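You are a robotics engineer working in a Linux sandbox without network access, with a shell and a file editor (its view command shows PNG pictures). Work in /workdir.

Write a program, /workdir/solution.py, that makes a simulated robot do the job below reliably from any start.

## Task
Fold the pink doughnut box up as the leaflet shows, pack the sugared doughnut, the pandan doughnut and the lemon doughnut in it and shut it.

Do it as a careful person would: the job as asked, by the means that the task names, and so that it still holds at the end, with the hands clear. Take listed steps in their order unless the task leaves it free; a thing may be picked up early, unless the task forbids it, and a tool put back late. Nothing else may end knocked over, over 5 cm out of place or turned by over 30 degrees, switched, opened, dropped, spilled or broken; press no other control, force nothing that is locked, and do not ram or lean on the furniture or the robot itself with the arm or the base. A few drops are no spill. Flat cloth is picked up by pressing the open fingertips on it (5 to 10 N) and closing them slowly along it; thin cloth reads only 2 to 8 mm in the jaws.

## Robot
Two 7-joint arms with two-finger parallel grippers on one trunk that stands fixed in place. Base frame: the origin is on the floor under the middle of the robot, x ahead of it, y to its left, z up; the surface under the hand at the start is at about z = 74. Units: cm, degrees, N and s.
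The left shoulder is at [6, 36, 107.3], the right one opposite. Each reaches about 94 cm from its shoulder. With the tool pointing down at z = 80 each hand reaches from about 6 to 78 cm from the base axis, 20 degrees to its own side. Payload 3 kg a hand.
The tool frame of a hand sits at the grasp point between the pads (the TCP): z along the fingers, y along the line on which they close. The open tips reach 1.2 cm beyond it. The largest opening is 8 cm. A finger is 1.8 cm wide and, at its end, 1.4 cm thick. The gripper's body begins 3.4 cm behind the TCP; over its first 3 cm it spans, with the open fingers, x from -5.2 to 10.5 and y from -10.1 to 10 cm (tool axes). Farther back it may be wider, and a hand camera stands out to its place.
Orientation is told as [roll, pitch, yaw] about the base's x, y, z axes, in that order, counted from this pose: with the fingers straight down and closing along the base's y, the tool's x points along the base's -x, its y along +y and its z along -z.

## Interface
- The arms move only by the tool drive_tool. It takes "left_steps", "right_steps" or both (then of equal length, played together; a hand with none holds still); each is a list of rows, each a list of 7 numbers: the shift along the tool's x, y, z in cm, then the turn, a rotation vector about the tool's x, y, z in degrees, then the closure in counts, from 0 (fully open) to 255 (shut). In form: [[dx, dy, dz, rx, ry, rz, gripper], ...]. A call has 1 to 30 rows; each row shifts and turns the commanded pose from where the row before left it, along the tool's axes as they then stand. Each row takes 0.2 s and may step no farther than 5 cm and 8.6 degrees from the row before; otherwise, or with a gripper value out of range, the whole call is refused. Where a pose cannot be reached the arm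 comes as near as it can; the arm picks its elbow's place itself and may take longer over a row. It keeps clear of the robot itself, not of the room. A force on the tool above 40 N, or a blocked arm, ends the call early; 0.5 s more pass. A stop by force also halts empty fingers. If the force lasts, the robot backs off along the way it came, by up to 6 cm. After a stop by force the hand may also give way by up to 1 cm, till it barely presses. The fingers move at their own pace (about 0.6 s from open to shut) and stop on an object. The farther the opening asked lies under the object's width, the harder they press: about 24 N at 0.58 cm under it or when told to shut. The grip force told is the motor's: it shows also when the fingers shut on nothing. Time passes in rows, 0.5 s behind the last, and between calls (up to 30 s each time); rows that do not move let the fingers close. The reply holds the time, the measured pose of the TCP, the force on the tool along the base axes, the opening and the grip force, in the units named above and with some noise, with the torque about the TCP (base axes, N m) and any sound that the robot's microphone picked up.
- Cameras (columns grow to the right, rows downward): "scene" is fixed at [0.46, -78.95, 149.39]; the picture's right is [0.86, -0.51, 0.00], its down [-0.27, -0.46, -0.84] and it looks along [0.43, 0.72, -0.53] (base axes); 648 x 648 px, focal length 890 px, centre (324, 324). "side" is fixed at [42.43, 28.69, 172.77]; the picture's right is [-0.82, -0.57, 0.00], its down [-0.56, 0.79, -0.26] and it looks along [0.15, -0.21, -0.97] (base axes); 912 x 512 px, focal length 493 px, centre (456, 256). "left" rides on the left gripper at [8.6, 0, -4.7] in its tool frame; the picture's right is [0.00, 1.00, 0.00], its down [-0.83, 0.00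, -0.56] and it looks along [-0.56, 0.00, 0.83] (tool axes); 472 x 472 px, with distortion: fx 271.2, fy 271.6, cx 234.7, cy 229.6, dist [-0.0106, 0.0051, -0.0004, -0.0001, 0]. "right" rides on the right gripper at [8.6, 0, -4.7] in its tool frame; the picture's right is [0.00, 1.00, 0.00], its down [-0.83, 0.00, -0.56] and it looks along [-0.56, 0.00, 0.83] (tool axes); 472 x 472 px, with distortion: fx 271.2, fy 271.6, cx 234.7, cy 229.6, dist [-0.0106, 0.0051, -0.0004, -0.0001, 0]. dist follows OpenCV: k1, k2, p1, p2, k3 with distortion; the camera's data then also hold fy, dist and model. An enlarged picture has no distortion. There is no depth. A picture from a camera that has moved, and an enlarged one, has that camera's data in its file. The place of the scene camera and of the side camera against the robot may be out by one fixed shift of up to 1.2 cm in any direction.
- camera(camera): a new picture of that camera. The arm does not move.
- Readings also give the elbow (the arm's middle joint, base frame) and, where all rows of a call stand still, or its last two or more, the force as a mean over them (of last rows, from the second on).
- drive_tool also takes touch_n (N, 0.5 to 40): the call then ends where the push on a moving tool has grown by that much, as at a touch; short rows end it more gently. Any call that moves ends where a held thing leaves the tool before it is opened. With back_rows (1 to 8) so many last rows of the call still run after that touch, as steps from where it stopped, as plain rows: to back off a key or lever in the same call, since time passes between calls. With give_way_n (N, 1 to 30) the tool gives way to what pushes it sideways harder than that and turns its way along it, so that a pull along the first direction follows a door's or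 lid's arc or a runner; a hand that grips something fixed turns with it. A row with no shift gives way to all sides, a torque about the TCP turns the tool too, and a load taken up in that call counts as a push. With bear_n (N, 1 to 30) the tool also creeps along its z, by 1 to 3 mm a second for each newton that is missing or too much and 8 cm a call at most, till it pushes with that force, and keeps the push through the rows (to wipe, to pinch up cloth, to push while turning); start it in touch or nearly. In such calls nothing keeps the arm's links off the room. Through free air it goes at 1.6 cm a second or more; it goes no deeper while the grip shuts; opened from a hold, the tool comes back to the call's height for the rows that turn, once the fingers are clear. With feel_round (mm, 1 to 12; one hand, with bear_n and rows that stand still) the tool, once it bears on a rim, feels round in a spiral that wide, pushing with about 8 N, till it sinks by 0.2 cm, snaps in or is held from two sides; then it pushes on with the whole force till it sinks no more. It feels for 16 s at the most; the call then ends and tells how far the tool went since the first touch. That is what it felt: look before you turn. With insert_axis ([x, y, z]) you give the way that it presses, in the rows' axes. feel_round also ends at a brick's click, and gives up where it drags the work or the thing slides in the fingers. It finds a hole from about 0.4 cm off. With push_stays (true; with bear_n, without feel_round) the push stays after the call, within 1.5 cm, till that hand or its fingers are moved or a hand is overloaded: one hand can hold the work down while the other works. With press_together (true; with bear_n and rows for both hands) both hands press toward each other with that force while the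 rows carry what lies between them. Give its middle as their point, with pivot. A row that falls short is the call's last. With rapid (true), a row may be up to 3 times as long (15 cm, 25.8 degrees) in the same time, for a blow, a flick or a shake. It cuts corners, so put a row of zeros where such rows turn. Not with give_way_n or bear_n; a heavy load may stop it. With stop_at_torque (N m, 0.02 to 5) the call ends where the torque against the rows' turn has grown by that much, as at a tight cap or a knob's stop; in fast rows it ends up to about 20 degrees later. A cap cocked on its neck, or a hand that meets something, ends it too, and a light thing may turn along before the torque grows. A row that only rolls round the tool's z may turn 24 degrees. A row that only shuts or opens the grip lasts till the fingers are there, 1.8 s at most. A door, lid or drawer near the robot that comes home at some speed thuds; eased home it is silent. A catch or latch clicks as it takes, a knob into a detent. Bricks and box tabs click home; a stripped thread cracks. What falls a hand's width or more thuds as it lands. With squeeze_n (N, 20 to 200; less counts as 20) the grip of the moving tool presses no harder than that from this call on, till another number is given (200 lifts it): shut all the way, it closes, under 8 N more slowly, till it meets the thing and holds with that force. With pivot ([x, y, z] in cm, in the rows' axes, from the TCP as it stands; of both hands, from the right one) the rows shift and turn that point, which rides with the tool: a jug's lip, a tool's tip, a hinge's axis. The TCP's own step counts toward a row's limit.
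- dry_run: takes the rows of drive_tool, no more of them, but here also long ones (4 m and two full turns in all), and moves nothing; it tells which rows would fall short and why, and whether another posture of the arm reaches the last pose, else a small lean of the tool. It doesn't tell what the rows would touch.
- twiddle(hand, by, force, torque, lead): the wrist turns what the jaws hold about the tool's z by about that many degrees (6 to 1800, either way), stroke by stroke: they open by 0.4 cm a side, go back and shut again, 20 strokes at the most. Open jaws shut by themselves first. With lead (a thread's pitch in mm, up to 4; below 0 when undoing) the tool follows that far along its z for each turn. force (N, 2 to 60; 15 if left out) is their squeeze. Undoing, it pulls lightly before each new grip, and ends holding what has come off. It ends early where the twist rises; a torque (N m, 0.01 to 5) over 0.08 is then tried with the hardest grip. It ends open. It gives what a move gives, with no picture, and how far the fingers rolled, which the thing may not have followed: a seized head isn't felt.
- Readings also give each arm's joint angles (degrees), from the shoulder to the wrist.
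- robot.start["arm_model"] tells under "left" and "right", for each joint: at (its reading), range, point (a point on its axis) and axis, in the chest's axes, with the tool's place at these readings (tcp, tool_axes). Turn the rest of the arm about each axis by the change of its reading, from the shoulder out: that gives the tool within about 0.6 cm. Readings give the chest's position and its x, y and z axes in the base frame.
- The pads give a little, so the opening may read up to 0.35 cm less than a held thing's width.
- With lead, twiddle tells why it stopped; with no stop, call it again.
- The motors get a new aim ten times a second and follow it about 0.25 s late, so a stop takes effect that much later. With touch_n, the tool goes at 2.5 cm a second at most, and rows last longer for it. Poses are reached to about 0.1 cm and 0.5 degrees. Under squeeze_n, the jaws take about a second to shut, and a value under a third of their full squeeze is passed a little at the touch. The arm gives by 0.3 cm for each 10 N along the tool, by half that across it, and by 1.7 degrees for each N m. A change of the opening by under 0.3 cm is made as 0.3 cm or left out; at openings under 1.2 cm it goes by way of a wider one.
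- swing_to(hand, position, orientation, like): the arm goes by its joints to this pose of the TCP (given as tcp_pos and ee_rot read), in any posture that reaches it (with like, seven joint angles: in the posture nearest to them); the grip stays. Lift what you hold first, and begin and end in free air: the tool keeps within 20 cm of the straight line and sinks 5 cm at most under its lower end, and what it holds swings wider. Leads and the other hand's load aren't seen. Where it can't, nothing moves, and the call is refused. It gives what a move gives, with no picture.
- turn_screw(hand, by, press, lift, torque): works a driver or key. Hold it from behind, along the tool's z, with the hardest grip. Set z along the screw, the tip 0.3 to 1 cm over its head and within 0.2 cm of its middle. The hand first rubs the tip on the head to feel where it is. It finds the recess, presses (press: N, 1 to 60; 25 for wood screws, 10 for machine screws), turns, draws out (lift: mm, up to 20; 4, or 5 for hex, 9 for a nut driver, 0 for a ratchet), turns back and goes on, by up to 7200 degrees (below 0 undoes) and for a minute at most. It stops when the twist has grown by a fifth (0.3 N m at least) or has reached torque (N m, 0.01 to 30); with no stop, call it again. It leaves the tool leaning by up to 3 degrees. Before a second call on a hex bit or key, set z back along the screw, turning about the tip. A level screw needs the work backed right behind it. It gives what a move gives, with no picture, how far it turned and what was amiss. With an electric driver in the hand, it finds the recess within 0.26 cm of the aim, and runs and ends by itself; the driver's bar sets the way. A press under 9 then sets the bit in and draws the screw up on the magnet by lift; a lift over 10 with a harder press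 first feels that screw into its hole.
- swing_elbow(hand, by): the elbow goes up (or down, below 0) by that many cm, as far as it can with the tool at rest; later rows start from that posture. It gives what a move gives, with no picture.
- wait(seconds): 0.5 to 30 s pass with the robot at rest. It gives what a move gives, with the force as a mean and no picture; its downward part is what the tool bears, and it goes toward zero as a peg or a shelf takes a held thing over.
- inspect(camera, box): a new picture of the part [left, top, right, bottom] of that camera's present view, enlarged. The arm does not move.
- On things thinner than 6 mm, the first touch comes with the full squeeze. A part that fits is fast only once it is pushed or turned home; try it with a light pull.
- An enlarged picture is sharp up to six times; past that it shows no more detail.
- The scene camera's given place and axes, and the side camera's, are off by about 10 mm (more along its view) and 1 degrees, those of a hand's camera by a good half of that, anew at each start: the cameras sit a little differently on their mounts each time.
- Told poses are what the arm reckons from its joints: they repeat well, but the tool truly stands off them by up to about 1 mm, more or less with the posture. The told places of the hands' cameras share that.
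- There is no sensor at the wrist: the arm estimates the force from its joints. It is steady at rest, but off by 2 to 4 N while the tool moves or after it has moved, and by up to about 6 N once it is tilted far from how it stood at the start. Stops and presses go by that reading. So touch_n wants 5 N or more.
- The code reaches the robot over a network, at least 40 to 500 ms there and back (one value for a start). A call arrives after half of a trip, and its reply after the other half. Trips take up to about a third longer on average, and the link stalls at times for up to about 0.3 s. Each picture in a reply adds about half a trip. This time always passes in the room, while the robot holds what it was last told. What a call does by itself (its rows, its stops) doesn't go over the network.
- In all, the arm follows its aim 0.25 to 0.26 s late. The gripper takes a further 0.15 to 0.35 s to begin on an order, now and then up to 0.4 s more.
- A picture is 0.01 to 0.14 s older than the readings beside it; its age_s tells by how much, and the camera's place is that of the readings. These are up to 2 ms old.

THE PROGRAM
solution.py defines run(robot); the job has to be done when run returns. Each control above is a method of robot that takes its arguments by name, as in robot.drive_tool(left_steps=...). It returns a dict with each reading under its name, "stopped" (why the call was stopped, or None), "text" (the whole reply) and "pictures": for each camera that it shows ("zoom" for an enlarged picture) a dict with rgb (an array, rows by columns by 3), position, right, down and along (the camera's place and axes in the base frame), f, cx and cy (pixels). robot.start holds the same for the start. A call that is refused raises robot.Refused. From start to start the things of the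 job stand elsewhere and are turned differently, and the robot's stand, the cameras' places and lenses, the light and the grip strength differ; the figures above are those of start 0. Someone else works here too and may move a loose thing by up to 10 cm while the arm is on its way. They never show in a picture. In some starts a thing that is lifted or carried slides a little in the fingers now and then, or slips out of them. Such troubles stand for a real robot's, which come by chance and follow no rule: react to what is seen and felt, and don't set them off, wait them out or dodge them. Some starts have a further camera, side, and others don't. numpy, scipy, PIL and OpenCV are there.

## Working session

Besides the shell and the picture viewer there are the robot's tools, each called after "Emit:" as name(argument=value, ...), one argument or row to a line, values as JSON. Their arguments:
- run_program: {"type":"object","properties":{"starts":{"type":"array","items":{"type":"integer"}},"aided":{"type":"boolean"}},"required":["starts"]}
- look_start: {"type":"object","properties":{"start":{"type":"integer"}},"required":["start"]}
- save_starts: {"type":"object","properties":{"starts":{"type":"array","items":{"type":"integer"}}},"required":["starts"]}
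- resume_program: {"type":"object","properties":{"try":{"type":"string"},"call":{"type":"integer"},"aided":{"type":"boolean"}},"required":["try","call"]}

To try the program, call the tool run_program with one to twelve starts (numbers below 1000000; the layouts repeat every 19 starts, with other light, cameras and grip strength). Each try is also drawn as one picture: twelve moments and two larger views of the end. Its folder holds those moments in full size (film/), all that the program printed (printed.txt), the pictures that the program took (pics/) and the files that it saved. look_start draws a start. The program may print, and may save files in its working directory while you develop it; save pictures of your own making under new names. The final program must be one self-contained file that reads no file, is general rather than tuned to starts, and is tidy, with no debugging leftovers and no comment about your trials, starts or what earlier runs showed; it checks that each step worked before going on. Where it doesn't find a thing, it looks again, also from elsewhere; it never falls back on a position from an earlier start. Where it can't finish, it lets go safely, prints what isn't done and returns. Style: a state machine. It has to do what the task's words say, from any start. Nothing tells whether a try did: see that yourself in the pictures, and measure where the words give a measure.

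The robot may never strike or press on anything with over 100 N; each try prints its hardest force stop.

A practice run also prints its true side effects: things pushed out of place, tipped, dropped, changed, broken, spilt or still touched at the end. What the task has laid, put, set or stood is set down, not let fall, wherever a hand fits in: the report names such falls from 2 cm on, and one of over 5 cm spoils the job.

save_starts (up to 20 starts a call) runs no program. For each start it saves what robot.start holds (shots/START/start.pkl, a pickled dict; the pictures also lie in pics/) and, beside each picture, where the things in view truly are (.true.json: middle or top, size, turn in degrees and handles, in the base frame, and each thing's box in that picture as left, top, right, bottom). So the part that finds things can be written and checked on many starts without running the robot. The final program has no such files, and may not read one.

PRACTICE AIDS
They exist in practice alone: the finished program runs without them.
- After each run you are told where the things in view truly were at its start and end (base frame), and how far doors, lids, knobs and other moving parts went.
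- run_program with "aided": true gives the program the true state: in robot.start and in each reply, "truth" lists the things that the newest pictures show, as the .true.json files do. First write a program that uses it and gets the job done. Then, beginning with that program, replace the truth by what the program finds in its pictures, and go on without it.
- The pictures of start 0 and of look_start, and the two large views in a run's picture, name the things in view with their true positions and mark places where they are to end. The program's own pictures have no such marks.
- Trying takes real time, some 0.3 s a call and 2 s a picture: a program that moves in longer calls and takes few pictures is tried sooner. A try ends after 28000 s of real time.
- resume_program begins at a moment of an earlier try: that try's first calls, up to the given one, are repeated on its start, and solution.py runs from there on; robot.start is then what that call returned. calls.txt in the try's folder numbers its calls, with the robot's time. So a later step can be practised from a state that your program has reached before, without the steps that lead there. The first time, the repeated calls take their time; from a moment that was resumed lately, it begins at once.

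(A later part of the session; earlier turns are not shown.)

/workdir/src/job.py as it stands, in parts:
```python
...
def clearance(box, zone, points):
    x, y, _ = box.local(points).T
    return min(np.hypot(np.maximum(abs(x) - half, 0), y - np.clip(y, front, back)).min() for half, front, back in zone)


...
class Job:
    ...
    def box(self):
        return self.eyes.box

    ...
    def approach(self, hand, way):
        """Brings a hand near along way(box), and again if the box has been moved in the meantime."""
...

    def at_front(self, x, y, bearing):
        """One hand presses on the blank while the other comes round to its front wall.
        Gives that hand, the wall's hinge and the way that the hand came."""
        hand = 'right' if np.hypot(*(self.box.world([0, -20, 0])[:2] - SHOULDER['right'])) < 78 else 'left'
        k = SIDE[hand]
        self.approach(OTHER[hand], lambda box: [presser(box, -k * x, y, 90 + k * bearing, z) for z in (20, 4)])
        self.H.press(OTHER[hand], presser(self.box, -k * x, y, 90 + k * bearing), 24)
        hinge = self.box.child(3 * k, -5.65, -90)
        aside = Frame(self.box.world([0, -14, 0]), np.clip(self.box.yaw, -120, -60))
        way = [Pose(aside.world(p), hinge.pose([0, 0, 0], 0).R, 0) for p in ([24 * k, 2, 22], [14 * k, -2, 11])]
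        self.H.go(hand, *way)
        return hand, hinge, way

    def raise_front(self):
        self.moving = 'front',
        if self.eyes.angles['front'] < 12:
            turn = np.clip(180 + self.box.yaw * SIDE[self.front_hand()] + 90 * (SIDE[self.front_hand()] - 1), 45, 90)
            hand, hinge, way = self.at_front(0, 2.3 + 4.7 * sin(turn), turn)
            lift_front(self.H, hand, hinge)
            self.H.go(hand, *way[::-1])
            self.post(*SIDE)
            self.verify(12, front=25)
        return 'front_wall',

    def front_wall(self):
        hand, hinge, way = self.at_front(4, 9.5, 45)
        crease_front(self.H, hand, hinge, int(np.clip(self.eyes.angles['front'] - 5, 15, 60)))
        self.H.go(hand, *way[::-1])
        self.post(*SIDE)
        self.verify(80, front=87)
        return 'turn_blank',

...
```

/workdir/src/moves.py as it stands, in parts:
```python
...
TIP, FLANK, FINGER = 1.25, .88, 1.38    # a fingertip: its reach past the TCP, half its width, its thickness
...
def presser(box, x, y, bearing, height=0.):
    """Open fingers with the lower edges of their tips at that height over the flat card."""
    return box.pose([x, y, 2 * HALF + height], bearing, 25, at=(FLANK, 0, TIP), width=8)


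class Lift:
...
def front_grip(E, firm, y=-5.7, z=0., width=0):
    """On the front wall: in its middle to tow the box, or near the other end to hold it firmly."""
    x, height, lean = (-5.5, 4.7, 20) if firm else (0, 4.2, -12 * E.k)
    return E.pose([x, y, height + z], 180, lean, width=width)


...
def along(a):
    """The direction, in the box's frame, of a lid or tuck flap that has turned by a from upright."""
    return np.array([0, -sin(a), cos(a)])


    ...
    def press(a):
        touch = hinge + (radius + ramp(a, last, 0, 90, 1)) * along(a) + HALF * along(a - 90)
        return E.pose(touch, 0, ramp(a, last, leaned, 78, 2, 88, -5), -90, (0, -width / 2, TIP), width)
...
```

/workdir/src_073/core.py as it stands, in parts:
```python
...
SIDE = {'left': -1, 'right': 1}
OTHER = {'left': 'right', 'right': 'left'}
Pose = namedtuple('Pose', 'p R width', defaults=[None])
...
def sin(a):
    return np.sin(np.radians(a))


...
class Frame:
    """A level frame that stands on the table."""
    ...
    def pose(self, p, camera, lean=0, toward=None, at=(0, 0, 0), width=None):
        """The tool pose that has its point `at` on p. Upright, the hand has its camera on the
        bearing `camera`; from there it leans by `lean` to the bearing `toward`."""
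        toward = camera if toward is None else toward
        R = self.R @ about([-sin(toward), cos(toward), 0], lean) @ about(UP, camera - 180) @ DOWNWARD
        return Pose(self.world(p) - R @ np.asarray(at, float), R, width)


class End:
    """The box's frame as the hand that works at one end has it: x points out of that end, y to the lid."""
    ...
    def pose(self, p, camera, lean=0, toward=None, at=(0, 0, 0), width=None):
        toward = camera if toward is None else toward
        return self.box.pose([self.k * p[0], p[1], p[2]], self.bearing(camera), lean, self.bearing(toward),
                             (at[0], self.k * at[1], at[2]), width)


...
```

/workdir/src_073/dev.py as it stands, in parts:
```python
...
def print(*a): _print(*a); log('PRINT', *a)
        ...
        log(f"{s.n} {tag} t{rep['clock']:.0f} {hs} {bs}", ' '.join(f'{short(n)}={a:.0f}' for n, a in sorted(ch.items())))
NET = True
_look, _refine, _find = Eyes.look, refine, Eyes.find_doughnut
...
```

```bash
cd /workdir && python3 - <<'EOF'
def sub(f, a, b):
    s = open(f).read(); assert s.count(a) == 1, (f, a, s.count(a)); open(f, 'w').write(s.replace(a, b))
M, J = 'src/moves.py', 'src/job.py'
sub(J, '''            turn = np.clip(180 + self.box.yaw * SIDE[self.front_hand()] + 90 * (SIDE[self.front_hand()] - 1), 45, 90)
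            hand, hinge, way = self.at_front(0, 2.3 + 4.7 * sin(turn), turn)
''', '''            hand, hinge, way = self.at_front(on_base=True)
''')
sub(J, "self.at_front(4, 9.5, 45)", "self.at_front(on_base=False)")
sub(J, '''    def at_front(self, x, y, bearing):
        """One hand presses on the blank while the other comes round to its front wall.
        Gives that hand, the wall's hinge and the way that the hand came."""
''', '''    def at_front(self, on_base):
        """One hand presses on the blank, on its base or behind it, while the other comes round to the front wall.
        Gives that hand, the wall's hinge and the way that the hand came."""
''')
sub(J, '''        self.approach(OTHER[hand], lambda box: [presser(box, -k * x, y, 90 + k * bearing, z) for z in (20, 4)])
        self.H.press(OTHER[hand], presser(self.box, -k * x, y, 90 + k * bearing), 24)
''', '''        turn = np.clip(90 - k * (self.box.yaw + 90), 45, 90)
        spot = (0, 2.3 + 4.7 * sin(turn), 90 + k * turn) if on_base else (-4 * k, 9.5, 90 + 45 * k)
        self.approach(OTHER[hand], lambda box: [presser(box, *spot, z) for z in (20, 4)])
        self.H.press(OTHER[hand], presser(self.box, *spot), 24)
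''')
sub('src/dev.py', 'NET = True', 'NET = False')
sub('src/dev.py', '> 1600', '> 1900')
EOF
./build.sh core.py eyes.py moves.py job.py dev.py; python3 /tmp/t5.py "range(19)" 2>&1 | cut -c1-260
cat > /tmp/cl.py <<'EOF'
import sys; sys.path.insert(0,'/workdir')
for f in ('core','eyes','moves'): exec(open(f'/workdir/src/{f}.py').read())
import clear
B=Frame([0,0,0],0); E=End(B,'right')
ang=dict(clear.FOLDED); ang.update(Router=31,Rtop=8,Rinner=0,RbackE=75)
def way(a, x=0, z=0):
    return E.pose(np.array([8 + x, 5.4, 6.63 + z]) + 14.5 * along(a), 0, 40, 0, (0, -FINGER, TIP), 0)
for lid in (2,14):
    print(lid,[clear.clearance(p,0,{**ang,'lid':lid},1.5) for p in (way(lid+12,9,6),way(lid+12,3,1),way(lid+12))])
for a in (10,0,-10,-20,-28): print(a,clear.clearance(way(a),0,{**ang,'lid':a},1.5))
E=End(B,'left'); ang=dict(clear.FOLDED); ang.update(Router=0,Rtop=0,Rinner=0,RbackE=75,lid=14)
W=[E.pose([-12.6, 4, 14.2], 180, 45), E.pose([-19, 4, 20.5], 180, 45), E.pose([-17, -9, 20], 180, 35), front_grip(E, True, -9.5, 10, 7), front_grip(E,True,-7.5,5,7)]
for a,b in zip(W,W[1:]):
    for k in (0,.33,.66): print(clear.clearance(Pose(a.p+k*(b.p-a.p),a.R),8,ang,1.5),end=' | ')
    print()
EOF
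python3 /tmp/cl.py
```

```text
0 [51. 20.] to ['[35. 12.]', '[35. 13.]', '[37. 37.]', '[45. 20.]', '[46. 47.]'] | tuck/fold_tuck L:r50 SHORT2.5 j6m0 jump42
1 [51. 23.] to ['[33. 16.]', '[37. 41.]', '[39. 50.]', '[45. 23.]'] | tuck/fold_tuck L:r49 SHORT2.5 j6m0 jump34
2 [51. 20.] to ['[33. 12.]', '[37. 25.]', '[37. 37.]', '[45. 20.]'] | tuck/fold_tuck L:r50 SHORT2.5 j6m0 jump42
3 [51. 20.] to ['[34. 12.]', '[37. 37.]', '[41. 36.]', '[45. 20.]'] | tuck/fold_tuck L:r50 SHORT2.5 j6m0 jump42
4 [49.5 20. ] to ['[33. 22.]', '[37. 41.]', '[37. 47.]', '[43. 47.]', '[44. 20.]', '[44. 26.]'] | tuck/fold_tuck L:r48 SHORT2.2 j6m0 jump36
5 [50. 20.] to ['[37. 18.]', '[37. 43.]', '[37. 47.]', '[44. 20.]', '[45. 26.]', '[45. 47.]'] | tuck/fold_tuck L:r49 SHORT2.0 j6m0 jump38
6 [50. 20.] to ['[37. 45.]', '[39. 20.]', '[44. 20.]', '[45. 28.]', '[45. 43.]', '[45. 49.]'] | tuck/fold_tuck L:r49 SHORT2.0 j6m0 jump38
7 [50. 22.] to ['[37. 50.]', '[38. 25.]', '[44. 22.]', '[45. 34.]', '[45. 55.]', '[48. 48.]'] | tuck/fold_tuck L:r48 SHORT2.8 j6m0 jump31
8 [51. 20.] to ['[37. 15.]', '[37. 40.]', '[42. 41.]', '[45. 20.]'] | tuck/fold_tuck L:r50 SHORT2.5 j6m0 jump42
9 [50. 20.] to ['[44. 20.]', '[45. 25.]', '[45. 46.]', '[46. 44.]', '[48. 19.]', '[53. 46.]'] | tuck/fold_tuck L:r49 SHORT2.0 j6m0 jump38
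10 [50. 20.] to ['[38. 43.]', '[39. 18.]', '[44. 20.]', '[45. 25.]', '[45. 46.]', '[48. 47.]'] | tuck/fold_tuck L:r49 SHORT2.0 j6m0 jump38
11 [50. 26.] to ['[40. 53.]', '[42. 28.]', '[44. 26.]', '[45. 37.]', '[45. 58.]', '[50. 51.]'] | tuck/fold_tuck L:r48 SHORT3.0 j6m0
12 [51. 23.] to ['[33. 20.]', '[37. 39.]', '[37. 45.]', '[45. 23.]'] | tuck/fold_tuck L:r49 SHORT2.5 j6m0 jump34
13 [51. 20.] to ['[33. 12.]', '[37. 37.]', '[37. 44.]', '[45. 20.]'] | tuck/fold_tuck L:r50 SHORT2.5 j6m0 jump42
14 [51. 23.] to ['[37. 12.]', '[37. 37.]', '[42. 35.]', '[45. 23.]'] | tuck/fold_tuck L:r49 SHORT2.5 j6m0 jump34
15 [51. 20.] to ['[37. 12.]', '[37. 37.]', '[42. 34.]', '[45. 20.]'] | tuck/fold_tuck L:r50 SHORT2.5 j6m0 jump42
16 [50. 20.] to ['[36. 24.]', '[37. 49.]', '[39. 48.]', '[44. 20.]', '[45. 26.]', '[45. 47.]'] | tuck/fold_tuck L:r49 SHORT2.0 j6m0 jump38
17 [51. 20.] to ['[37. 41.]', '[38. 16.]', '[39. 40.]', '[45. 20.]'] | tuck/fold_tuck L:r50 SHORT2.5 j6m0 jump42
18 [50. 20.] to ['[37. 47.]', '[39. 22.]', '[44. 20.]', '[45. 31.]', '[45. 45.]', '[45. 52.]'] | tuck/fold_tuck L:r49 SHORT2.0 j6m0 jump38
2 ['', '', '']
14 ['', '', '']
10 tip/tuck:-0.2 finger/tuck:0.0
0 tip/tuck:0.1 finger/tuck:0.2
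-10 tip/tuck:0.0 finger/tuck:0.4
-20 tip/tuck:-0.1 finger/tuck:0.6
-28 tip/tuck:-0.1 finger/tuck:0.8
body/Rwing:1.0 |  |  | 
 |  |  | 
 |  | body/tuck:1.3 | 
body/tuck:0.8 | body/tuck:0.1 | body/tuck:-0.6 body/lid:0.9 body/Rwing:1.0 | 
```

Emit:
run_program(
  starts=[130,131,132,133,134,135,136,137,144,145,147,148],
  aided=true,
)

```text
start 130: the program ran to its end; ended at 367 s after 137 calls; force stops 2, the hardest at 44 N; side effects: none; picture: runs/078_start130/film.png
truly, at the start (base frame, cm): pink doughnut box middle [44.9, 26.6, 74.1], turned -117.0 degrees; sugared doughnut middle [47.6, -18.9, 76.3], turned 41.0 degrees; pink doughnut box inside top [45.3, 26.4, 74.3], turned -117.0 degrees; pandan doughnut middle [41.9, -12.3, 76.3], turned 41.0 degrees; lemon doughnut middle [36.1, -5.6, 76.3], turned 41.0 degrees; pink doughnut box left wall top middle [52.9, 42.4, 74.1], turned to 0.0 degrees (shut 90.0, open 0.0); pink doughnut box left outer wall middle [51.3, 39.2, 74.1], turned to -0.0 degrees (shut 90.0, open 0.0); pink doughnut box left inner wall middle [54.4, 45.6, 74.1], turned to 0.0 degrees (shut 90.0, open 0.0); pink doughnut box left back ear middle [58.6, 34.3, 74.1], turned to 0.0 degrees (shut 90.0, open 0.0); pink doughnut box left front ear middle [42.9, 42.2, 74.1], turned to -0.0 degrees (shut 90.0, open 0.0); pink doughnut box left lid wing middle [66.1, 29.5, 74.1], turned to 0.0 degrees (shut 90.0, open 0.0); pink doughnut box back wall middle [52.9, 22.6, 74.1], turned to -0.0 degrees (shut 90.0, open 0.0); pink doughnut box front wall middle [37.0, 30.6, 74.1], turned to 0.0 degrees (shut 90.0, open 0.0); pink doughnut box lid middle [60.7, 18.7, 74.1], turned to -0.0 degrees (shut 90.0, open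 0.0); yellow t-shirt middle [72.0, -32.2, 77.6], its own corners (two of the hem, then the upper outer ends) [[80.0, -32.2, 74.2], [72.7, -33.3, 74.2], [67.3, -23.0, 74.1], [77.5, -40.5, 74.1]], the middle of its top edge [63.7, -30.9, 74.5], 19% lying open; pink doughnut box right lid wing middle [55.3, 7.9, 74.1], turned to 0.0 degrees (shut 90.0, open 0.0)
truly, at the end (base frame, cm): pink doughnut box middle [41.3, 29.2, 74.1], turned -47.0 degrees; sugared doughnut middle [47.6, -18.9, 76.3], turned 41.0 degrees; pink doughnut box inside top [41.6, 29.4, 74.3], turned -47.0 degrees; pandan doughnut middle [41.9, -12.3, 76.3], turned 41.0 degrees; lemon doughnut middle [36.1, -5.6, 76.3], turned 41.0 degrees; pink doughnut box left lid wing middle [38.0, 42.5, 82.8], turned to -0.8 degrees (shut 90.0, open 0.0); pink doughnut box tuck flap middle [42.4, 30.1, 89.3], turned to -12.5 degrees (shut 90.0, open 0.0); pink doughnut box lid middle [46.2, 33.6, 82.8], turned to 88.0 degrees (shut 90.0, open 0.0); pink doughnut box left back ear middle [38.3, 44.0, 76.4], turned to 0.9 degrees (shut 90.0, open 0.0); pink doughnut box right front ear middle [44.4, 14.3, 76.4], turned to -0.7 degrees (shut 90.0, open 0.0); pink doughnut box right lid wing middle [54.4, 24.7, 82.8], turned to -0.8 degrees (shut 90.0, open 0.0); pink doughnut box front wall middle [35.5, 23.8, 76.5], turned to 45.6 degrees (shut 90.0, open 0.0); pink doughnut box left wall top middle [29.3, 42.2, 74.2], turned to -0.0 degrees (shut 90.0, open 0.0); pink doughnut box left inner wall middle [26.9, 44.8, 74.2], turned to -0.1 degrees (shut 90.0, open 0.0); pink doughnut box left outer wall middle [31.8, 39.5, 74.2], turned to 0.0 degrees (shut 90.0, open 0.0); pink doughnut box back wall middle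 [47.2, 34.6, 76.4], turned to 44.6 degrees (shut 90.0, open 0.0)
truly, parts that move: pink doughnut box left wall top turns from 90 (shut) to 0 (open) degrees: 0 at the start, -0.1 to 0 on the way, -0 at the end; pink doughnut box left outer wall turns from 90 (shut) to 0 (open) degrees: -0 at the start, -0 to 0.9 on the way, 0 at the end; pink doughnut box left inner wall turns from 90 (shut) to 0 (open) degrees: 0 at the start, -0.1 to 0 on the way, -0.1 at the end; pink doughnut box left back ear turns from 90 (shut) to 0 (open) degrees: 0 at the start, 0 to 1.1 on the way, 0.9 at the end; pink doughnut box left front ear turns from 90 (shut) to 0 (open) degrees: -0 at the start, -9.4 to -0 on the way, -0.7 at the end; pink doughnut box left lid wing turns from 90 (shut) to 0 (open) degrees: 0 at the start, -9.7 to 0.2 on the way, -0.8 at the end; pink doughnut box back wall turns from 90 (shut) to 0 (open) degrees: -0 at the start, -0 to 72.9 on the way, 44.6 at the end; pink doughnut box front wall turns from 90 (shut) to 0 (open) degrees: 0 at the start, 0 to 139.5 on the way, 45.6 at the end
back_wall: stopped in row 19 (left hand): the force on the tool passed its limit at 44 N (the readings are from after the stop); the commanded pose is now the measured one
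back_wall: the panel "back" stands at 45 degrees
back_wall: a pose is out of reach
Not done: back_wall and all that comes after it.

start 131: the program ran to its end; ended at 1448 s after 582 calls; force stops 3, the hardest at 51 N; side effects: none; picture: runs/078_start131/film.png
truly, at the start (base frame, cm): pink doughnut box middle [44.7, 18.7, 74.1], turned -126.0 degrees; sugared doughnut middle [38.6, -14.2, 76.3], turned -109.0 degrees; pink doughnut box inside top [45.1, 18.5, 74.3], turned -126.0 degrees; pandan doughnut middle [46.9, -17.1, 76.3], turned -109.0 degrees; lemon doughnut middle [55.2, -20.0, 76.3], turned -109.0 degrees; serving board middle [46.9, -17.1, 74.6], turned -109.0 degrees; pink doughnut box right lid wing middle [51.8, -1.5, 74.1], turned to 0.0 degrees (shut 90.0, open 0.0); pink doughnut box left back ear middle [59.5, 23.9, 74.1], turned to 0.0 degrees (shut 90.0, open 0.0); pink doughnut box left outer wall middle [53.1, 30.0, 74.1], turned to -0.0 degrees (shut 90.0, open 0.0); pink doughnut box left lid wing middle [66.1, 17.9, 74.1], turned to 0.0 degrees (shut 90.0, open 0.0); pink doughnut box right back ear middle [44.1, 3.0, 74.1], turned to 0.0 degrees (shut 90.0, open 0.0); pink doughnut box left wall top middle [55.2, 32.9, 74.1], turned to 0.0 degrees (shut 90.0, open 0.0); pink doughnut box back wall middle [51.9, 13.4, 74.1], turned to -0.0 degrees (shut 90.0, open 0.0); pink doughnut box left inner wall middle [57.3, 35.8, 74.1], turned to 0.0 degrees (shut 90.0, open 0.0); pink doughnut box lid middle [58.9, 8.2, 74.1], turned to -0.0 degrees (shut 90.0, open 0.0); pink doughnut box left front ear middle [45.4, 34.4, 74.1], turned to -0.0 degrees (shut 90.0, open 0.0)
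truly, at the end (base frame, cm): pink doughnut box middle [50.0, 20.6, 74.1], turned -87.0 degrees; sugared doughnut middle [51.6, 20.5, 75.4], turned -106.0 degrees; pink doughnut box inside top [50.4, 20.7, 74.3], turned -87.0 degrees; lemon doughnut middle [48.2, 16.3, 75.4], turned -106.0 degrees; pink doughnut box left wall top middle [49.5, 31.1, 80.7], turned to 83.0 degrees (shut 90.0, open 0.0); pink doughnut box right wall top middle [50.6, 10.1, 80.7], turned to 82.0 degrees (shut 90.0, open 0.0); pink doughnut box left lid wing middle [49.6, 30.3, 78.0], turned to 90.9 degrees (shut 90.0, open 0.0); pink doughnut box left outer wall middle [49.4, 31.5, 77.4], turned to 89.6 degrees (shut 90.0, open 0.0); pink doughnut box right front ear middle [47.4, 10.0, 77.3], turned to 89.5 degrees (shut 90.0, open 0.0); pink doughnut box left inner wall middle [49.5, 30.8, 77.5], turned to 96.3 degrees (shut 90.0, open 0.0); pink doughnut box right lid wing middle [50.7, 11.0, 78.0], turned to 91.6 degrees (shut 90.0, open 0.0); pink doughnut box right outer wall middle [50.6, 9.8, 77.4], turned to 89.6 degrees (shut 90.0, open 0.0); pink doughnut box right inner wall middle [50.6, 10.5, 77.5], turned to 97.3 degrees (shut 90.0, open 0.0); pink doughnut box left back ear middle [52.5, 31.3, 77.2], turned to 89.5 degrees (shut 90.0, open 0.0); pink doughnut box right back ear middle [53.7, 10.3, 77.2], turned to 89.5 degrees (shut 90.0, open 0.0); pink doughnut box lid middle [50.1, 20.6, 80.4], turned to 91.1 degrees (shut 90.0, open 0.0)
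truly, parts that move: pink doughnut box right lid wing turns from 90 (shut) to 0 (open) degrees: 0 at the start, 0 to 153.4 on the way, 91.6 at the end; pink doughnut box left back ear turns from 90 (shut) to 0 (open) degrees: 0 at the start, -23.8 to 139.6 on the way, 89.5 at the end; pink doughnut box left outer wall turns from 90 (shut) to 0 (open) degrees: -0 at the start, -0 to 90.4 on the way, 89.6 at the end; pink doughnut box left lid wing turns from 90 (shut) to 0 (open) degrees: 0 at the start, 0 to 152.2 on the way, 90.9 at the end; pink doughnut box right back ear turns from 90 (shut) to 0 (open) degrees: 0 at the start, -23.8 to 137.3 on the way, 89.5 at the end; pink doughnut box left wall top turns from 90 (shut) to 0 (open) degrees: 0 at the start, 0 to 99.1 on the way, 83 at the end; pink doughnut box back wall turns from 90 (shut) to 0 (open) degrees: -0 at the start, -0 to 146.2 on the way, 91.2 at the end; pink doughnut box left inner wall turns from 90 (shut) to 0 (open) degrees: 0 at the start, 0 to 103.7 on the way, 96.3 at the end
raise_front: the panel "front" stands at -1 degrees
side_wall right: the panel "right outer" stands at 50 degrees
pack sugared: the sugared doughnut has slipped out of the fingers
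shut: stopped in row 8 (left hand): the force on the tool passed its limit at 51 N (the readings are from after the stop); the commanded pose is now the measured one
The box is folded, packed and shut.

start 132: the program ran to its end; ended at 846 s after 378 calls; force stops 2, the hardest at 40 N; side effects: none; picture: runs/078_start132/film.png
truly, at the start (base frame, cm): pink doughnut box middle [50.6, 24.2, 74.1], turned -56.0 degrees; sugared doughnut middle [51.1, -20.0, 76.3], turned -26.0 degrees; pink doughnut box inside top [50.9, 24.4, 74.3], turned -56.0 degrees; pandan doughnut middle [54.9, -12.1, 76.3], turned -26.0 degrees; lemon doughnut middle [58.7, -4.1, 76.3], turned -26.0 degrees; serving board middle [54.9, -12.1, 74.6], turned -26.0 degrees; pink doughnut box back wall middle [58.0, 29.2, 74.1], turned to -0.0 degrees (shut 90.0, open 0.0); pink doughnut box left back ear middle [50.7, 39.9, 74.1], turned to 0.0 degrees (shut 90.0, open 0.0); pink doughnut box lid middle [65.3, 34.0, 74.1], turned to -0.0 degrees (shut 90.0, open 0.0); pink doughnut box left outer wall middle [42.8, 35.9, 74.1], turned to -0.0 degrees (shut 90.0, open 0.0); pink doughnut box right front ear middle [50.6, 8.5, 74.1], turned to -0.0 degrees (shut 90.0, open 0.0); pink doughnut box left lid wing middle [58.5, 44.1, 74.1], turned to 0.0 degrees (shut 90.0, open 0.0); pink doughnut box left wall top middle [40.8, 38.9, 74.1], turned to 0.0 degrees (shut 90.0, open 0.0); pink doughnut box right inner wall middle [62.4, 6.6, 74.1], turned to 0.0 degrees (shut 90.0, open 0.0); pink doughnut box front wall middle [43.2, 19.3, 74.1], turned to 0.0 degrees (shut 90.0, open 0.0); pink doughnut box right back ear middle [65.1, 18.3, 74.1], turned to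 0.0 degrees (shut 90.0, open 0.0)
truly, at the end (base frame, cm): pink doughnut box middle [50.0, 30.0, 74.1], turned -89.0 degrees; sugared doughnut middle [51.1, -20.0, 76.3], turned -26.0 degrees; pink doughnut box inside top [50.4, 30.0, 74.3], turned -89.0 degrees; pandan doughnut middle [54.9, -12.1, 76.3], turned -26.0 degrees; lemon doughnut middle [58.7, -4.1, 76.3], turned -26.0 degrees; pink doughnut box left lid wing middle [55.7, 42.2, 86.2], turned to -1.2 degrees (shut 90.0, open 0.0); pink doughnut box right lid wing middle [56.2, 18.0, 86.2], turned to 1.1 degrees (shut 90.0, open 0.0); pink doughnut box tuck flap middle [56.3, 30.2, 94.5], turned to -1.0 degrees (shut 90.0, open 0.0); pink doughnut box left wall top middle [49.8, 40.5, 80.7], turned to 79.9 degrees (shut 90.0, open 0.0); pink doughnut box right wall top middle [50.3, 19.5, 80.7], turned to 82.2 degrees (shut 90.0, open 0.0); pink doughnut box lid middle [55.9, 30.1, 86.1], turned to -1.3 degrees (shut 90.0, open 0.0); pink doughnut box left front ear middle [46.7, 40.4, 77.3], turned to 89.6 degrees (shut 90.0, open 0.0); pink doughnut box left outer wall middle [49.8, 40.9, 77.4], turned to 89.7 degrees (shut 90.0, open 0.0); pink doughnut box left inner wall middle [49.8, 40.1, 77.6], turned to 99.4 degrees (shut 90.0, open 0.0); pink doughnut box right front ear middle [47.2, 19.4, 77.3], turned to 89.5 degrees (shut 90.0, open 0.0); pink doughnut box right outer wall middle [50.3, 19.2, 77.4], turned to 89.6 degrees (shut 90.0, open 0.0)
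truly, parts that move: pink doughnut box back wall turns from 90 (shut) to 0 (open) degrees: -0 at the start, -0.1 to 147.4 on the way, 89.4 at the end; pink doughnut box left back ear turns from 90 (shut) to 0 (open) degrees: 0 at the start, -27.5 to 140 on the way, 89.5 at the end; pink doughnut box lid turns from 90 (shut) to 0 (open) degrees: -0 at the start, -18.1 to 24.4 on the way, -1.3 at the end; pink doughnut box left outer wall turns from 90 (shut) to 0 (open) degrees: -0 at the start, -0 to 90.4 on the way, 89.7 at the end; pink doughnut box right front ear turns from 90 (shut) to 0 (open) degrees: -0 at the start, -5.8 to 155.6 on the way, 89.5 at the end; pink doughnut box left lid wing turns from 90 (shut) to 0 (open) degrees: 0 at the start, -1.9 to 0.6 on the way, -1.2 at the end; pink doughnut box left wall top turns from 90 (shut) to 0 (open) degrees: 0 at the start, -0.1 to 88 on the way, 79.9 at the end; pink doughnut box right inner wall turns from 90 (shut) to 0 (open) degrees: 0 at the start, 0 to 106.2 on the way, 97.1 at the end
raise_front: the panel "front" stands at 3 degrees
side_wall left: a pose is out of reach
side_wall right: a pose is out of reach
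side_wall right: a pose is out of reach
side_wall right: a pose is out of reach
Not done: side_wall right and all that comes after it.

start 133: the program ran to its end; ended at 128 s after 91 calls; force stops 3, the hardest at 40 N; side effects: none; picture: runs/078_start133/film.png
truly, at the start (base frame, cm): pink doughnut box middle [52.3, 26.1, 74.1], turned -143.0 degrees; sugared doughnut middle [53.8, -22.0, 76.3], turned -67.0 degrees; pink doughnut box inside top [52.6, 25.8, 74.3], turned -143.0 degrees; pandan doughnut middle [61.8, -18.5, 76.3], turned -67.0 degrees; lemon doughnut middle [69.9, -15.0, 76.3], turned -67.0 degrees; serving board middle [61.8, -18.5, 74.6], turned -67.0 degrees; pink doughnut box back wall middle [57.6, 18.9, 74.1], turned to -0.0 degrees (shut 90.0, open 0.0); pink doughnut box right lid wing middle [53.1, 4.7, 74.1], turned to 0.0 degrees (shut 90.0, open 0.0); pink doughnut box right back ear middle [47.1, 11.3, 74.1], turned to 0.0 degrees (shut 90.0, open 0.0); pink doughnut box right outer wall middle [41.0, 17.7, 74.1], turned to -0.0 degrees (shut 90.0, open 0.0); pink doughnut box front wall middle [47.0, 33.2, 74.1], turned to 0.0 degrees (shut 90.0, open 0.0); pink doughnut box lid middle [62.8, 11.9, 74.1], turned to -0.0 degrees (shut 90.0, open 0.0); pink doughnut box right wall top middle [38.1, 15.6, 74.1], turned to 0.0 degrees (shut 90.0, open 0.0); pink doughnut box right front ear middle [36.7, 25.4, 74.1], turned to -0.0 degrees (shut 90.0, open 0.0); pink doughnut box left back ear middle [68.0, 26.8, 74.1], turned to 0.0 degrees (shut 90.0, open 0.0); pink doughnut box left outer wall middle [63.7, 34.5, 74.1], turned to -0.0 degrees (shut 90.0, open 0.0)
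truly, at the end (base frame, cm): pink doughnut box middle [53.3, 25.8, 74.2], turned -145.0 degrees; sugared doughnut middle [53.8, -22.0, 76.3], turned -67.0 degrees; pink doughnut box inside top [53.5, 25.5, 74.3], turned -145.0 degrees; pandan doughnut middle [61.8, -18.5, 76.3], turned -67.0 degrees; lemon doughnut middle [69.9, -15.0, 76.3], turned -67.0 degrees; pink doughnut box right lid wing middle [53.4, 4.4, 74.2], turned to 0.1 degrees (shut 90.0, open 0.0); pink doughnut box right back ear middle [47.6, 11.2, 74.2], turned to 0.1 degrees (shut 90.0, open 0.0); pink doughnut box left front ear middle [59.0, 40.4, 74.2], turned to -0.0 degrees (shut 90.0, open 0.0); pink doughnut box front wall middle [48.2, 33.1, 74.2], turned to 1.2 degrees (shut 90.0, open 0.0); pink doughnut box right wall top middle [38.7, 15.7, 74.2], turned to -0.0 degrees (shut 90.0, open 0.0); pink doughnut box right outer wall middle [41.7, 17.8, 74.2], turned to 0.1 degrees (shut 90.0, open 0.0); pink doughnut box right inner wall middle [35.8, 13.7, 74.2], turned to -0.0 degrees (shut 90.0, open 0.0); pink doughnut box lid middle [63.3, 11.3, 74.2], turned to 0.1 degrees (shut 90.0, open 0.0); pink doughnut box back wall middle [58.4, 18.5, 74.1], turned to 0.0 degrees (shut 90.0, open 0.0); pink doughnut box tuck flap middle [68.1, 4.4, 74.2], turned to -0.0 degrees (shut 90.0, open 0.0); pink doughnut box left outer wall middle [64.9, 33.8, 74.2], turned to 0.0 degrees (shut 90.0, open 0.0)
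truly, parts that move: pink doughnut box back wall turns from 90 (shut) to 0 (open) degrees: -0 at the start, -0 to -0 on the way, 0 at the end; pink doughnut box right lid wing turns from 90 (shut) to 0 (open) degrees: 0 at the start, 0 to 0.1 on the way, 0.1 at the end; pink doughnut box right back ear turns from 90 (shut) to 0 (open) degrees: 0 at the start, 0 to 0.1 on the way, 0.1 at the end; pink doughnut box right outer wall turns from 90 (shut) to 0 (open) degrees: -0 at the start, -0 to 0.2 on the way, 0.1 at the end; pink doughnut box front wall turns from 90 (shut) to 0 (open) degrees: 0 at the start, 0 to 5.3 on the way, 1.2 at the end; pink doughnut box lid turns from 90 (shut) to 0 (open) degrees: -0 at the start, -0 to 0.1 on the way, 0.1 at the end; pink doughnut box right wall top turns from 90 (shut) to 0 (open) degrees: 0 at the start, 0 to 0 on the way, -0 at the end; pink doughnut box right front ear turns from 90 (shut) to 0 (open) degrees: -0 at the start, -0 to -0 on the way, -0 at the end
raise_front: stopped in row 7 (right hand): the force on the tool passed its limit at 40 N (the readings are from after the stop); the commanded pose is now the measured one
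raise_front: the panel "front" stands at -1 degrees
raise_front: the panel "front" stands at -0 degrees
Not done: raise_front and all that comes after it.

start 134: the program ran to its end; ended at 895 s after 407 calls; force stops 3, the hardest at 40 N; side effects: none; picture: runs/078_start134/film.png
truly, at the start (base frame, cm): pink doughnut box middle [45.2, 28.8, 74.1], turned -116.0 degrees; sugared doughnut middle [43.2, -13.2, 76.3], turned 177.0 degrees; pink doughnut box inside top [45.6, 28.6, 74.3], turned -116.0 degrees; pandan doughnut middle [42.6, -21.9, 76.3], turned 177.0 degrees; lemon doughnut middle [42.1, -30.7, 76.3], turned 177.0 degrees; pink doughnut box back wall middle [53.3, 24.9, 74.1], turned to -0.0 degrees (shut 90.0, open 0.0); pink doughnut box lid middle [61.1, 21.1, 74.1], turned to -0.0 degrees (shut 90.0, open 0.0); pink doughnut box right back ear middle [47.5, 13.3, 74.1], turned to 0.0 degrees (shut 90.0, open 0.0); pink doughnut box left back ear middle [58.8, 36.7, 74.1], turned to 0.0 degrees (shut 90.0, open 0.0); pink doughnut box right lid wing middle [55.9, 10.2, 74.1], turned to 0.0 degrees (shut 90.0, open 0.0); pink doughnut box left lid wing middle [66.4, 32.0, 74.1], turned to 0.0 degrees (shut 90.0, open 0.0); pink doughnut box tuck flap middle [68.7, 17.5, 74.1], turned to -0.0 degrees (shut 90.0, open 0.0); pink doughnut box right outer wall middle [39.1, 16.1, 74.1], turned to -0.0 degrees (shut 90.0, open 0.0); pink doughnut box left outer wall middle [51.4, 41.5, 74.1], turned to -0.0 degrees (shut 90.0, open 0.0); pink doughnut box front wall middle [37.2, 32.6, 74.1], turned to 0.0 degrees (shut 90.0, open 0.0); pink doughnut box right wall top middle [37.5, 12.9, 74.1], turned to 0.0 degrees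 (shut 90.0, open 0.0)
truly, at the end (base frame, cm): pink doughnut box middle [50.5, 23.4, 74.1], turned -85.0 degrees; sugared doughnut middle [43.2, -13.2, 76.3], turned 177.0 degrees; pink doughnut box inside top [50.9, 23.4, 74.3], turned -85.0 degrees; pandan doughnut middle [42.6, -21.9, 76.3], turned 177.0 degrees; lemon doughnut middle [42.1, -30.7, 76.3], turned 177.0 degrees; pink doughnut box left lid wing middle [55.3, 35.9, 86.2], turned to -0.1 degrees (shut 90.0, open 0.0); pink doughnut box tuck flap middle [56.6, 23.9, 94.5], turned to -0.8 degrees (shut 90.0, open 0.0); pink doughnut box right lid wing middle [57.3, 11.8, 86.2], turned to 1.0 degrees (shut 90.0, open 0.0); pink doughnut box left wall top middle [49.6, 33.9, 80.7], turned to 81.3 degrees (shut 90.0, open 0.0); pink doughnut box right wall top middle [51.3, 12.9, 80.7], turned to 86.9 degrees (shut 90.0, open 0.0); pink doughnut box lid middle [56.3, 23.9, 86.1], turned to -1.2 degrees (shut 90.0, open 0.0); pink doughnut box left outer wall middle [49.6, 34.2, 77.4], turned to 89.6 degrees (shut 90.0, open 0.0); pink doughnut box left front ear middle [46.5, 33.6, 77.2], turned to 89.5 degrees (shut 90.0, open 0.0); pink doughnut box left inner wall middle [49.6, 33.5, 77.6], turned to 98.0 degrees (shut 90.0, open 0.0); pink doughnut box right front ear middle [48.2, 12.7, 77.2], turned to 89.5 degrees (shut 90.0, open 0.0); pink doughnut box right outer wall middle [51.4, 12.6, 77.4], turned to 89.6 degrees (shut 90.0, open 0.0)
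truly, parts that move: pink doughnut box back wall turns from 90 (shut) to 0 (open) degrees: -0 at the start, -0 to 146.1 on the way, 89.5 at the end; pink doughnut box lid turns from 90 (shut) to 0 (open) degrees: -0 at the start, -18.7 to 27.3 on the way, -1.2 at the end; pink doughnut box right back ear turns from 90 (shut) to 0 (open) degrees: 0 at the start, -23.6 to 138.7 on the way, 89.5 at the end; pink doughnut box left back ear turns from 90 (shut) to 0 (open) degrees: 0 at the start, -23.6 to 140.8 on the way, 89.5 at the end; pink doughnut box right lid wing turns from 90 (shut) to 0 (open) degrees: 0 at the start, 0 to 2.4 on the way, 1 at the end; pink doughnut box left lid wing turns from 90 (shut) to 0 (open) degrees: 0 at the start, -0.2 to 0.2 on the way, -0.1 at the end; pink doughnut box tuck flap turns from 90 (shut) to 0 (open) degrees: -0 at the start, -0.9 to 4.7 on the way, -0.8 at the end; pink doughnut box right outer wall turns from 90 (shut) to 0 (open) degrees: -0 at the start, -3.5 to 90.4 on the way, 89.6 at the end
raise_front: the panel "front" stands at 1 degrees
side_wall right: a pose is out of reach
side_wall right: a pose is out of reach
side_wall right: a pose is out of reach
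Not done: side_wall right and all that comes after it.

start 135: the program ran to its end; ended at 1182 s after 412 calls; force stops 2, the hardest at 40 N; side effects: none; picture: runs/078_start135/film.png
truly, at the start (base frame, cm): pink doughnut box middle [40.0, 4.5, 74.1], turned -85.0 degrees; sugared doughnut middle [48.2, -31.3, 76.3], turned -24.0 degrees; pink doughnut box inside top [40.4, 4.6, 74.3], turned -85.0 degrees; pandan doughnut middle [51.9, -23.3, 76.3], turned -24.0 degrees; lemon doughnut middle [55.5, -15.2, 76.3], turned -24.0 degrees; pink doughnut box back wall middle [48.9, 5.4, 74.1], turned to -0.0 degrees (shut 90.0, open 0.0); serving board middle [51.9, -23.3, 74.6], turned -24.0 degrees; pink doughnut box lid middle [57.6, 6.2, 74.1], turned to -0.0 degrees (shut 90.0, open 0.0); pink doughnut box left back ear middle [47.5, 18.3, 74.1], turned to 0.0 degrees (shut 90.0, open 0.0); pink doughnut box right back ear middle [49.9, -7.6, 74.1], turned to 0.0 degrees (shut 90.0, open 0.0); pink doughnut box left lid wing middle [56.4, 18.3, 74.1], turned to 0.0 degrees (shut 90.0, open 0.0); pink doughnut box right inner wall middle [42.0, -16.6, 74.1], turned to 0.0 degrees (shut 90.0, open 0.0); pink doughnut box right lid wing middle [58.7, -5.8, 74.1], turned to 0.0 degrees (shut 90.0, open 0.0); pink doughnut box left outer wall middle [38.6, 18.6, 74.1], turned to -0.0 degrees (shut 90.0, open 0.0); pink doughnut box right outer wall middle [41.3, -9.5, 74.1], turned to -0.0 degrees (shut 90.0, open 0.0); pink doughnut box front wall middle [31.1, 3.7, 74.1], turned to 0.0 degrees (shut 90.0, open 0.0)
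truly, at the end (base frame, cm): pink doughnut box middle [50.7, 19.8, 74.1], turned -93.0 degrees; sugared doughnut middle [49.2, -31.5, 76.3], turned -30.0 degrees; pink doughnut box inside top [51.1, 19.8, 74.3], turned -93.0 degrees; pandan doughnut middle [53.6, -23.9, 76.3], turned -30.0 degrees; lemon doughnut middle [57.9, -16.3, 76.3], turned -30.0 degrees; pink doughnut box right lid wing middle [57.7, 9.8, 86.4], turned to 90.4 degrees (shut 90.0, open 0.0); pink doughnut box left lid wing middle [58.6, 29.1, 86.4], turned to 91.2 degrees (shut 90.0, open 0.0); pink doughnut box right wall top middle [50.2, 9.3, 80.7], turned to 83.8 degrees (shut 90.0, open 0.0); pink doughnut box left wall top middle [51.2, 30.3, 80.7], turned to 82.8 degrees (shut 90.0, open 0.0); pink doughnut box tuck flap middle [61.9, 19.3, 91.3], turned to 75.6 degrees (shut 90.0, open 0.0); pink doughnut box right front ear middle [47.1, 9.4, 77.3], turned to 89.5 degrees (shut 90.0, open 0.0); pink doughnut box right outer wall middle [50.2, 9.0, 77.4], turned to 89.6 degrees (shut 90.0, open 0.0); pink doughnut box right inner wall middle [50.3, 9.7, 77.5], turned to 95.5 degrees (shut 90.0, open 0.0); pink doughnut box left front ear middle [48.1, 30.4, 77.3], turned to 89.5 degrees (shut 90.0, open 0.0); pink doughnut box left outer wall middle [51.2, 30.6, 77.4], turned to 89.6 degrees (shut 90.0, open 0.0); pink doughnut box left inner wall middle [51.2, 29.9, 77.5], turned to 96.5 degrees (shut 90.0, open 0.0)
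truly, parts that move: pink doughnut box back wall turns from 90 (shut) to 0 (open) degrees: -0 at the start, -0 to 145.7 on the way, 90.5 at the end; pink doughnut box lid turns from 90 (shut) to 0 (open) degrees: -0 at the start, -71.5 to 13.1 on the way, -41.7 at the end; pink doughnut box left back ear turns from 90 (shut) to 0 (open) degrees: 0 at the start, -22.5 to 134.9 on the way, 89.5 at the end; pink doughnut box right back ear turns from 90 (shut) to 0 (open) degrees: 0 at the start, -22.5 to 135.6 on the way, 89.5 at the end; pink doughnut box left lid wing turns from 90 (shut) to 0 (open) degrees: 0 at the start, 0 to 152.7 on the way, 91.2 at the end; pink doughnut box right inner wall turns from 90 (shut) to 0 (open) degrees: 0 at the start, 0 to 106.6 on the way, 95.5 at the end; pink doughnut box right lid wing turns from 90 (shut) to 0 (open) degrees: 0 at the start, 0 to 151.5 on the way, 90.4 at the end; pink doughnut box left outer wall turns from 90 (shut) to 0 (open) degrees: -0 at the start, -0 to 90.4 on the way, 89.6 at the end
front_wall: a pose is out of reach
tuck: the tuck flap is not creased or the lid is not wide open
tuck: a pose is out of reach
tuck: a pose is out of reach
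Not done: tuck and all that comes after it.

start 136: the program ran to its end; ended at 848 s after 362 calls; force stops 0; side effects: none; picture: runs/078_start136/film.png
truly, at the start (base frame, cm): pink doughnut box middle [46.8, 15.1, 74.1], turned -56.0 degrees; sugared doughnut middle [38.3, -23.2, 76.3], turned -63.0 degrees; pink doughnut box inside top [47.2, 15.3, 74.3], turned -56.0 degrees; pandan doughnut middle [46.1, -19.2, 76.3], turned -63.0 degrees; lemon doughnut middle [53.9, -15.2, 76.3], turned -63.0 degrees; pink doughnut box back wall middle [54.2, 20.1, 74.1], turned to -0.0 degrees (shut 90.0, open 0.0); pink doughnut box left back ear middle [46.8, 30.8, 74.1], turned to 0.0 degrees (shut 90.0, open 0.0); pink doughnut box left outer wall middle [38.9, 26.8, 74.1], turned to -0.0 degrees (shut 90.0, open 0.0); pink doughnut box front wall middle [39.5, 10.1, 74.1], turned to 0.0 degrees (shut 90.0, open 0.0); pink doughnut box lid middle [61.4, 25.0, 74.1], turned to -0.0 degrees (shut 90.0, open 0.0); pink doughnut box right back ear middle [61.4, 9.3, 74.1], turned to 0.0 degrees (shut 90.0, open 0.0); pink doughnut box left wall top middle [36.9, 29.7, 74.1], turned to 0.0 degrees (shut 90.0, open 0.0); pink doughnut box left lid wing middle [54.6, 35.0, 74.1], turned to 0.0 degrees (shut 90.0, open 0.0); pink doughnut box right outer wall middle [54.8, 3.4, 74.1], turned to -0.0 degrees (shut 90.0, open 0.0); pink doughnut box left front ear middle [32.3, 20.9, 74.1], turned to -0.0 degrees (shut 90.0, open 0.0); serving board middle [46.1, -19.2, 74.6], turned -63.0 degrees
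truly, at the end (base frame, cm): pink doughnut box middle [49.5, 20.3, 74.1], turned -87.0 degrees; sugared doughnut middle [38.3, -23.2, 76.3], turned -63.0 degrees; pink doughnut box inside top [49.9, 20.3, 74.3], turned -87.0 degrees; pandan doughnut middle [46.1, -19.2, 76.3], turned -63.0 degrees; lemon doughnut middle [53.9, -15.2, 76.3], turned -63.0 degrees; pink doughnut box left lid wing middle [54.9, 32.6, 86.2], turned to 0.1 degrees (shut 90.0, open 0.0); pink doughnut box right lid wing middle [55.9, 8.4, 86.2], turned to 1.1 degrees (shut 90.0, open 0.0); pink doughnut box tuck flap middle [55.7, 20.5, 94.5], turned to -0.8 degrees (shut 90.0, open 0.0); pink doughnut box left wall top middle [49.0, 30.8, 80.7], turned to 81.3 degrees (shut 90.0, open 0.0); pink doughnut box right wall top middle [50.0, 9.8, 80.7], turned to 82.6 degrees (shut 90.0, open 0.0); pink doughnut box lid middle [55.4, 20.5, 86.1], turned to -1.4 degrees (shut 90.0, open 0.0); pink doughnut box left front ear middle [45.9, 30.6, 77.3], turned to 89.5 degrees (shut 90.0, open 0.0); pink doughnut box left outer wall middle [49.0, 31.1, 77.4], turned to 89.6 degrees (shut 90.0, open 0.0); pink doughnut box left inner wall middle [49.1, 30.4, 77.6], turned to 98.0 degrees (shut 90.0, open 0.0); pink doughnut box right front ear middle [46.8, 9.6, 77.3], turned to 89.6 degrees (shut 90.0, open 0.0); pink doughnut box right outer wall middle [50.0, 9.4, 77.4], turned to 89.6 degrees (shut 90.0, open 0.0)
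truly, parts that move: pink doughnut box back wall turns from 90 (shut) to 0 (open) degrees: -0 at the start, -0 to 146.8 on the way, 89.4 at the end; pink doughnut box left back ear turns from 90 (shut) to 0 (open) degrees: 0 at the start, -25.5 to 137.6 on the way, 89.5 at the end; pink doughnut box left outer wall turns from 90 (shut) to 0 (open) degrees: -0 at the start, -0 to 90.4 on the way, 89.6 at the end; pink doughnut box front wall turns from 90 (shut) to 0 (open) degrees: 0 at the start, 0 to 141.6 on the way, 90.2 at the end; pink doughnut box lid turns from 90 (shut) to 0 (open) degrees: -0 at the start, -17.8 to 23.8 on the way, -1.4 at the end; pink doughnut box right back ear turns from 90 (shut) to 0 (open) degrees: 0 at the start, -25.5 to 135.2 on the way, 89.5 at the end; pink doughnut box left wall top turns from 90 (shut) to 0 (open) degrees: 0 at the start, 0 to 98.6 on the way, 81.3 at the end; pink doughnut box left lid wing turns from 90 (shut) to 0 (open) degrees: 0 at the start, 0 to 0.2 on the way, 0.1 at the end
side_wall right: a pose is out of reach
side_wall right: a pose is out of reach
side_wall right: a pose is out of reach
Not done: side_wall right and all that comes after it.

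start 137: the program ran to its end; ended at 889 s after 344 calls; force stops 1, the hardest at 40 N; side effects: none; picture: runs/078_start137/film.png
truly, at the start (base frame, cm): pink doughnut box middle [41.5, 20.3, 74.1], turned -73.0 degrees; sugared doughnut middle [37.2, -8.0, 76.3], turned -122.0 degrees; pink doughnut box inside top [41.9, 20.4, 74.3], turned -73.0 degrees; pandan doughnut middle [44.7, -12.7, 76.3], turned -122.0 degrees; lemon doughnut middle [52.2, -17.3, 76.3], turned -122.0 degrees; yellow t-shirt middle [72.0, -32.2, 77.6], its own corners (two of the hem, then the upper outer ends) [[80.0, -32.2, 74.2], [72.7, -33.3, 74.2], [67.3, -23.0, 74.1], [77.5, -40.5, 74.1]], the middle of its top edge [63.7, -30.9, 74.5], 19% lying open; pink doughnut box left lid wing middle [54.9, 37.0, 74.1], turned to 0.0 degrees (shut 90.0, open 0.0); pink doughnut box left back ear middle [46.1, 35.2, 74.1], turned to 0.0 degrees (shut 90.0, open 0.0); pink doughnut box lid middle [58.4, 25.4, 74.1], turned to -0.0 degrees (shut 90.0, open 0.0); pink doughnut box back wall middle [50.1, 22.9, 74.1], turned to -0.0 degrees (shut 90.0, open 0.0); serving board middle [44.7, -12.7, 74.6], turned -122.0 degrees; pink doughnut box left outer wall middle [37.4, 33.8, 74.1], turned to -0.0 degrees (shut 90.0, open 0.0); pink doughnut box tuck flap middle [66.4, 27.8, 74.1], turned to -0.0 degrees (shut 90.0, open 0.0); pink doughnut box left wall top middle [36.4, 37.2, 74.1], turned to 0.0 degrees (shut 90.0, open 0.0); pink doughnut box left inner wall middle [35.4, 40.6, 74.1], turned to 0.0 degrees (shut 90.0, open 0.0); pink doughnut box right inner wall middle [47.7, 0.0, 74.1], turned to 0.0 degrees (shut 90.0, open 0.0)
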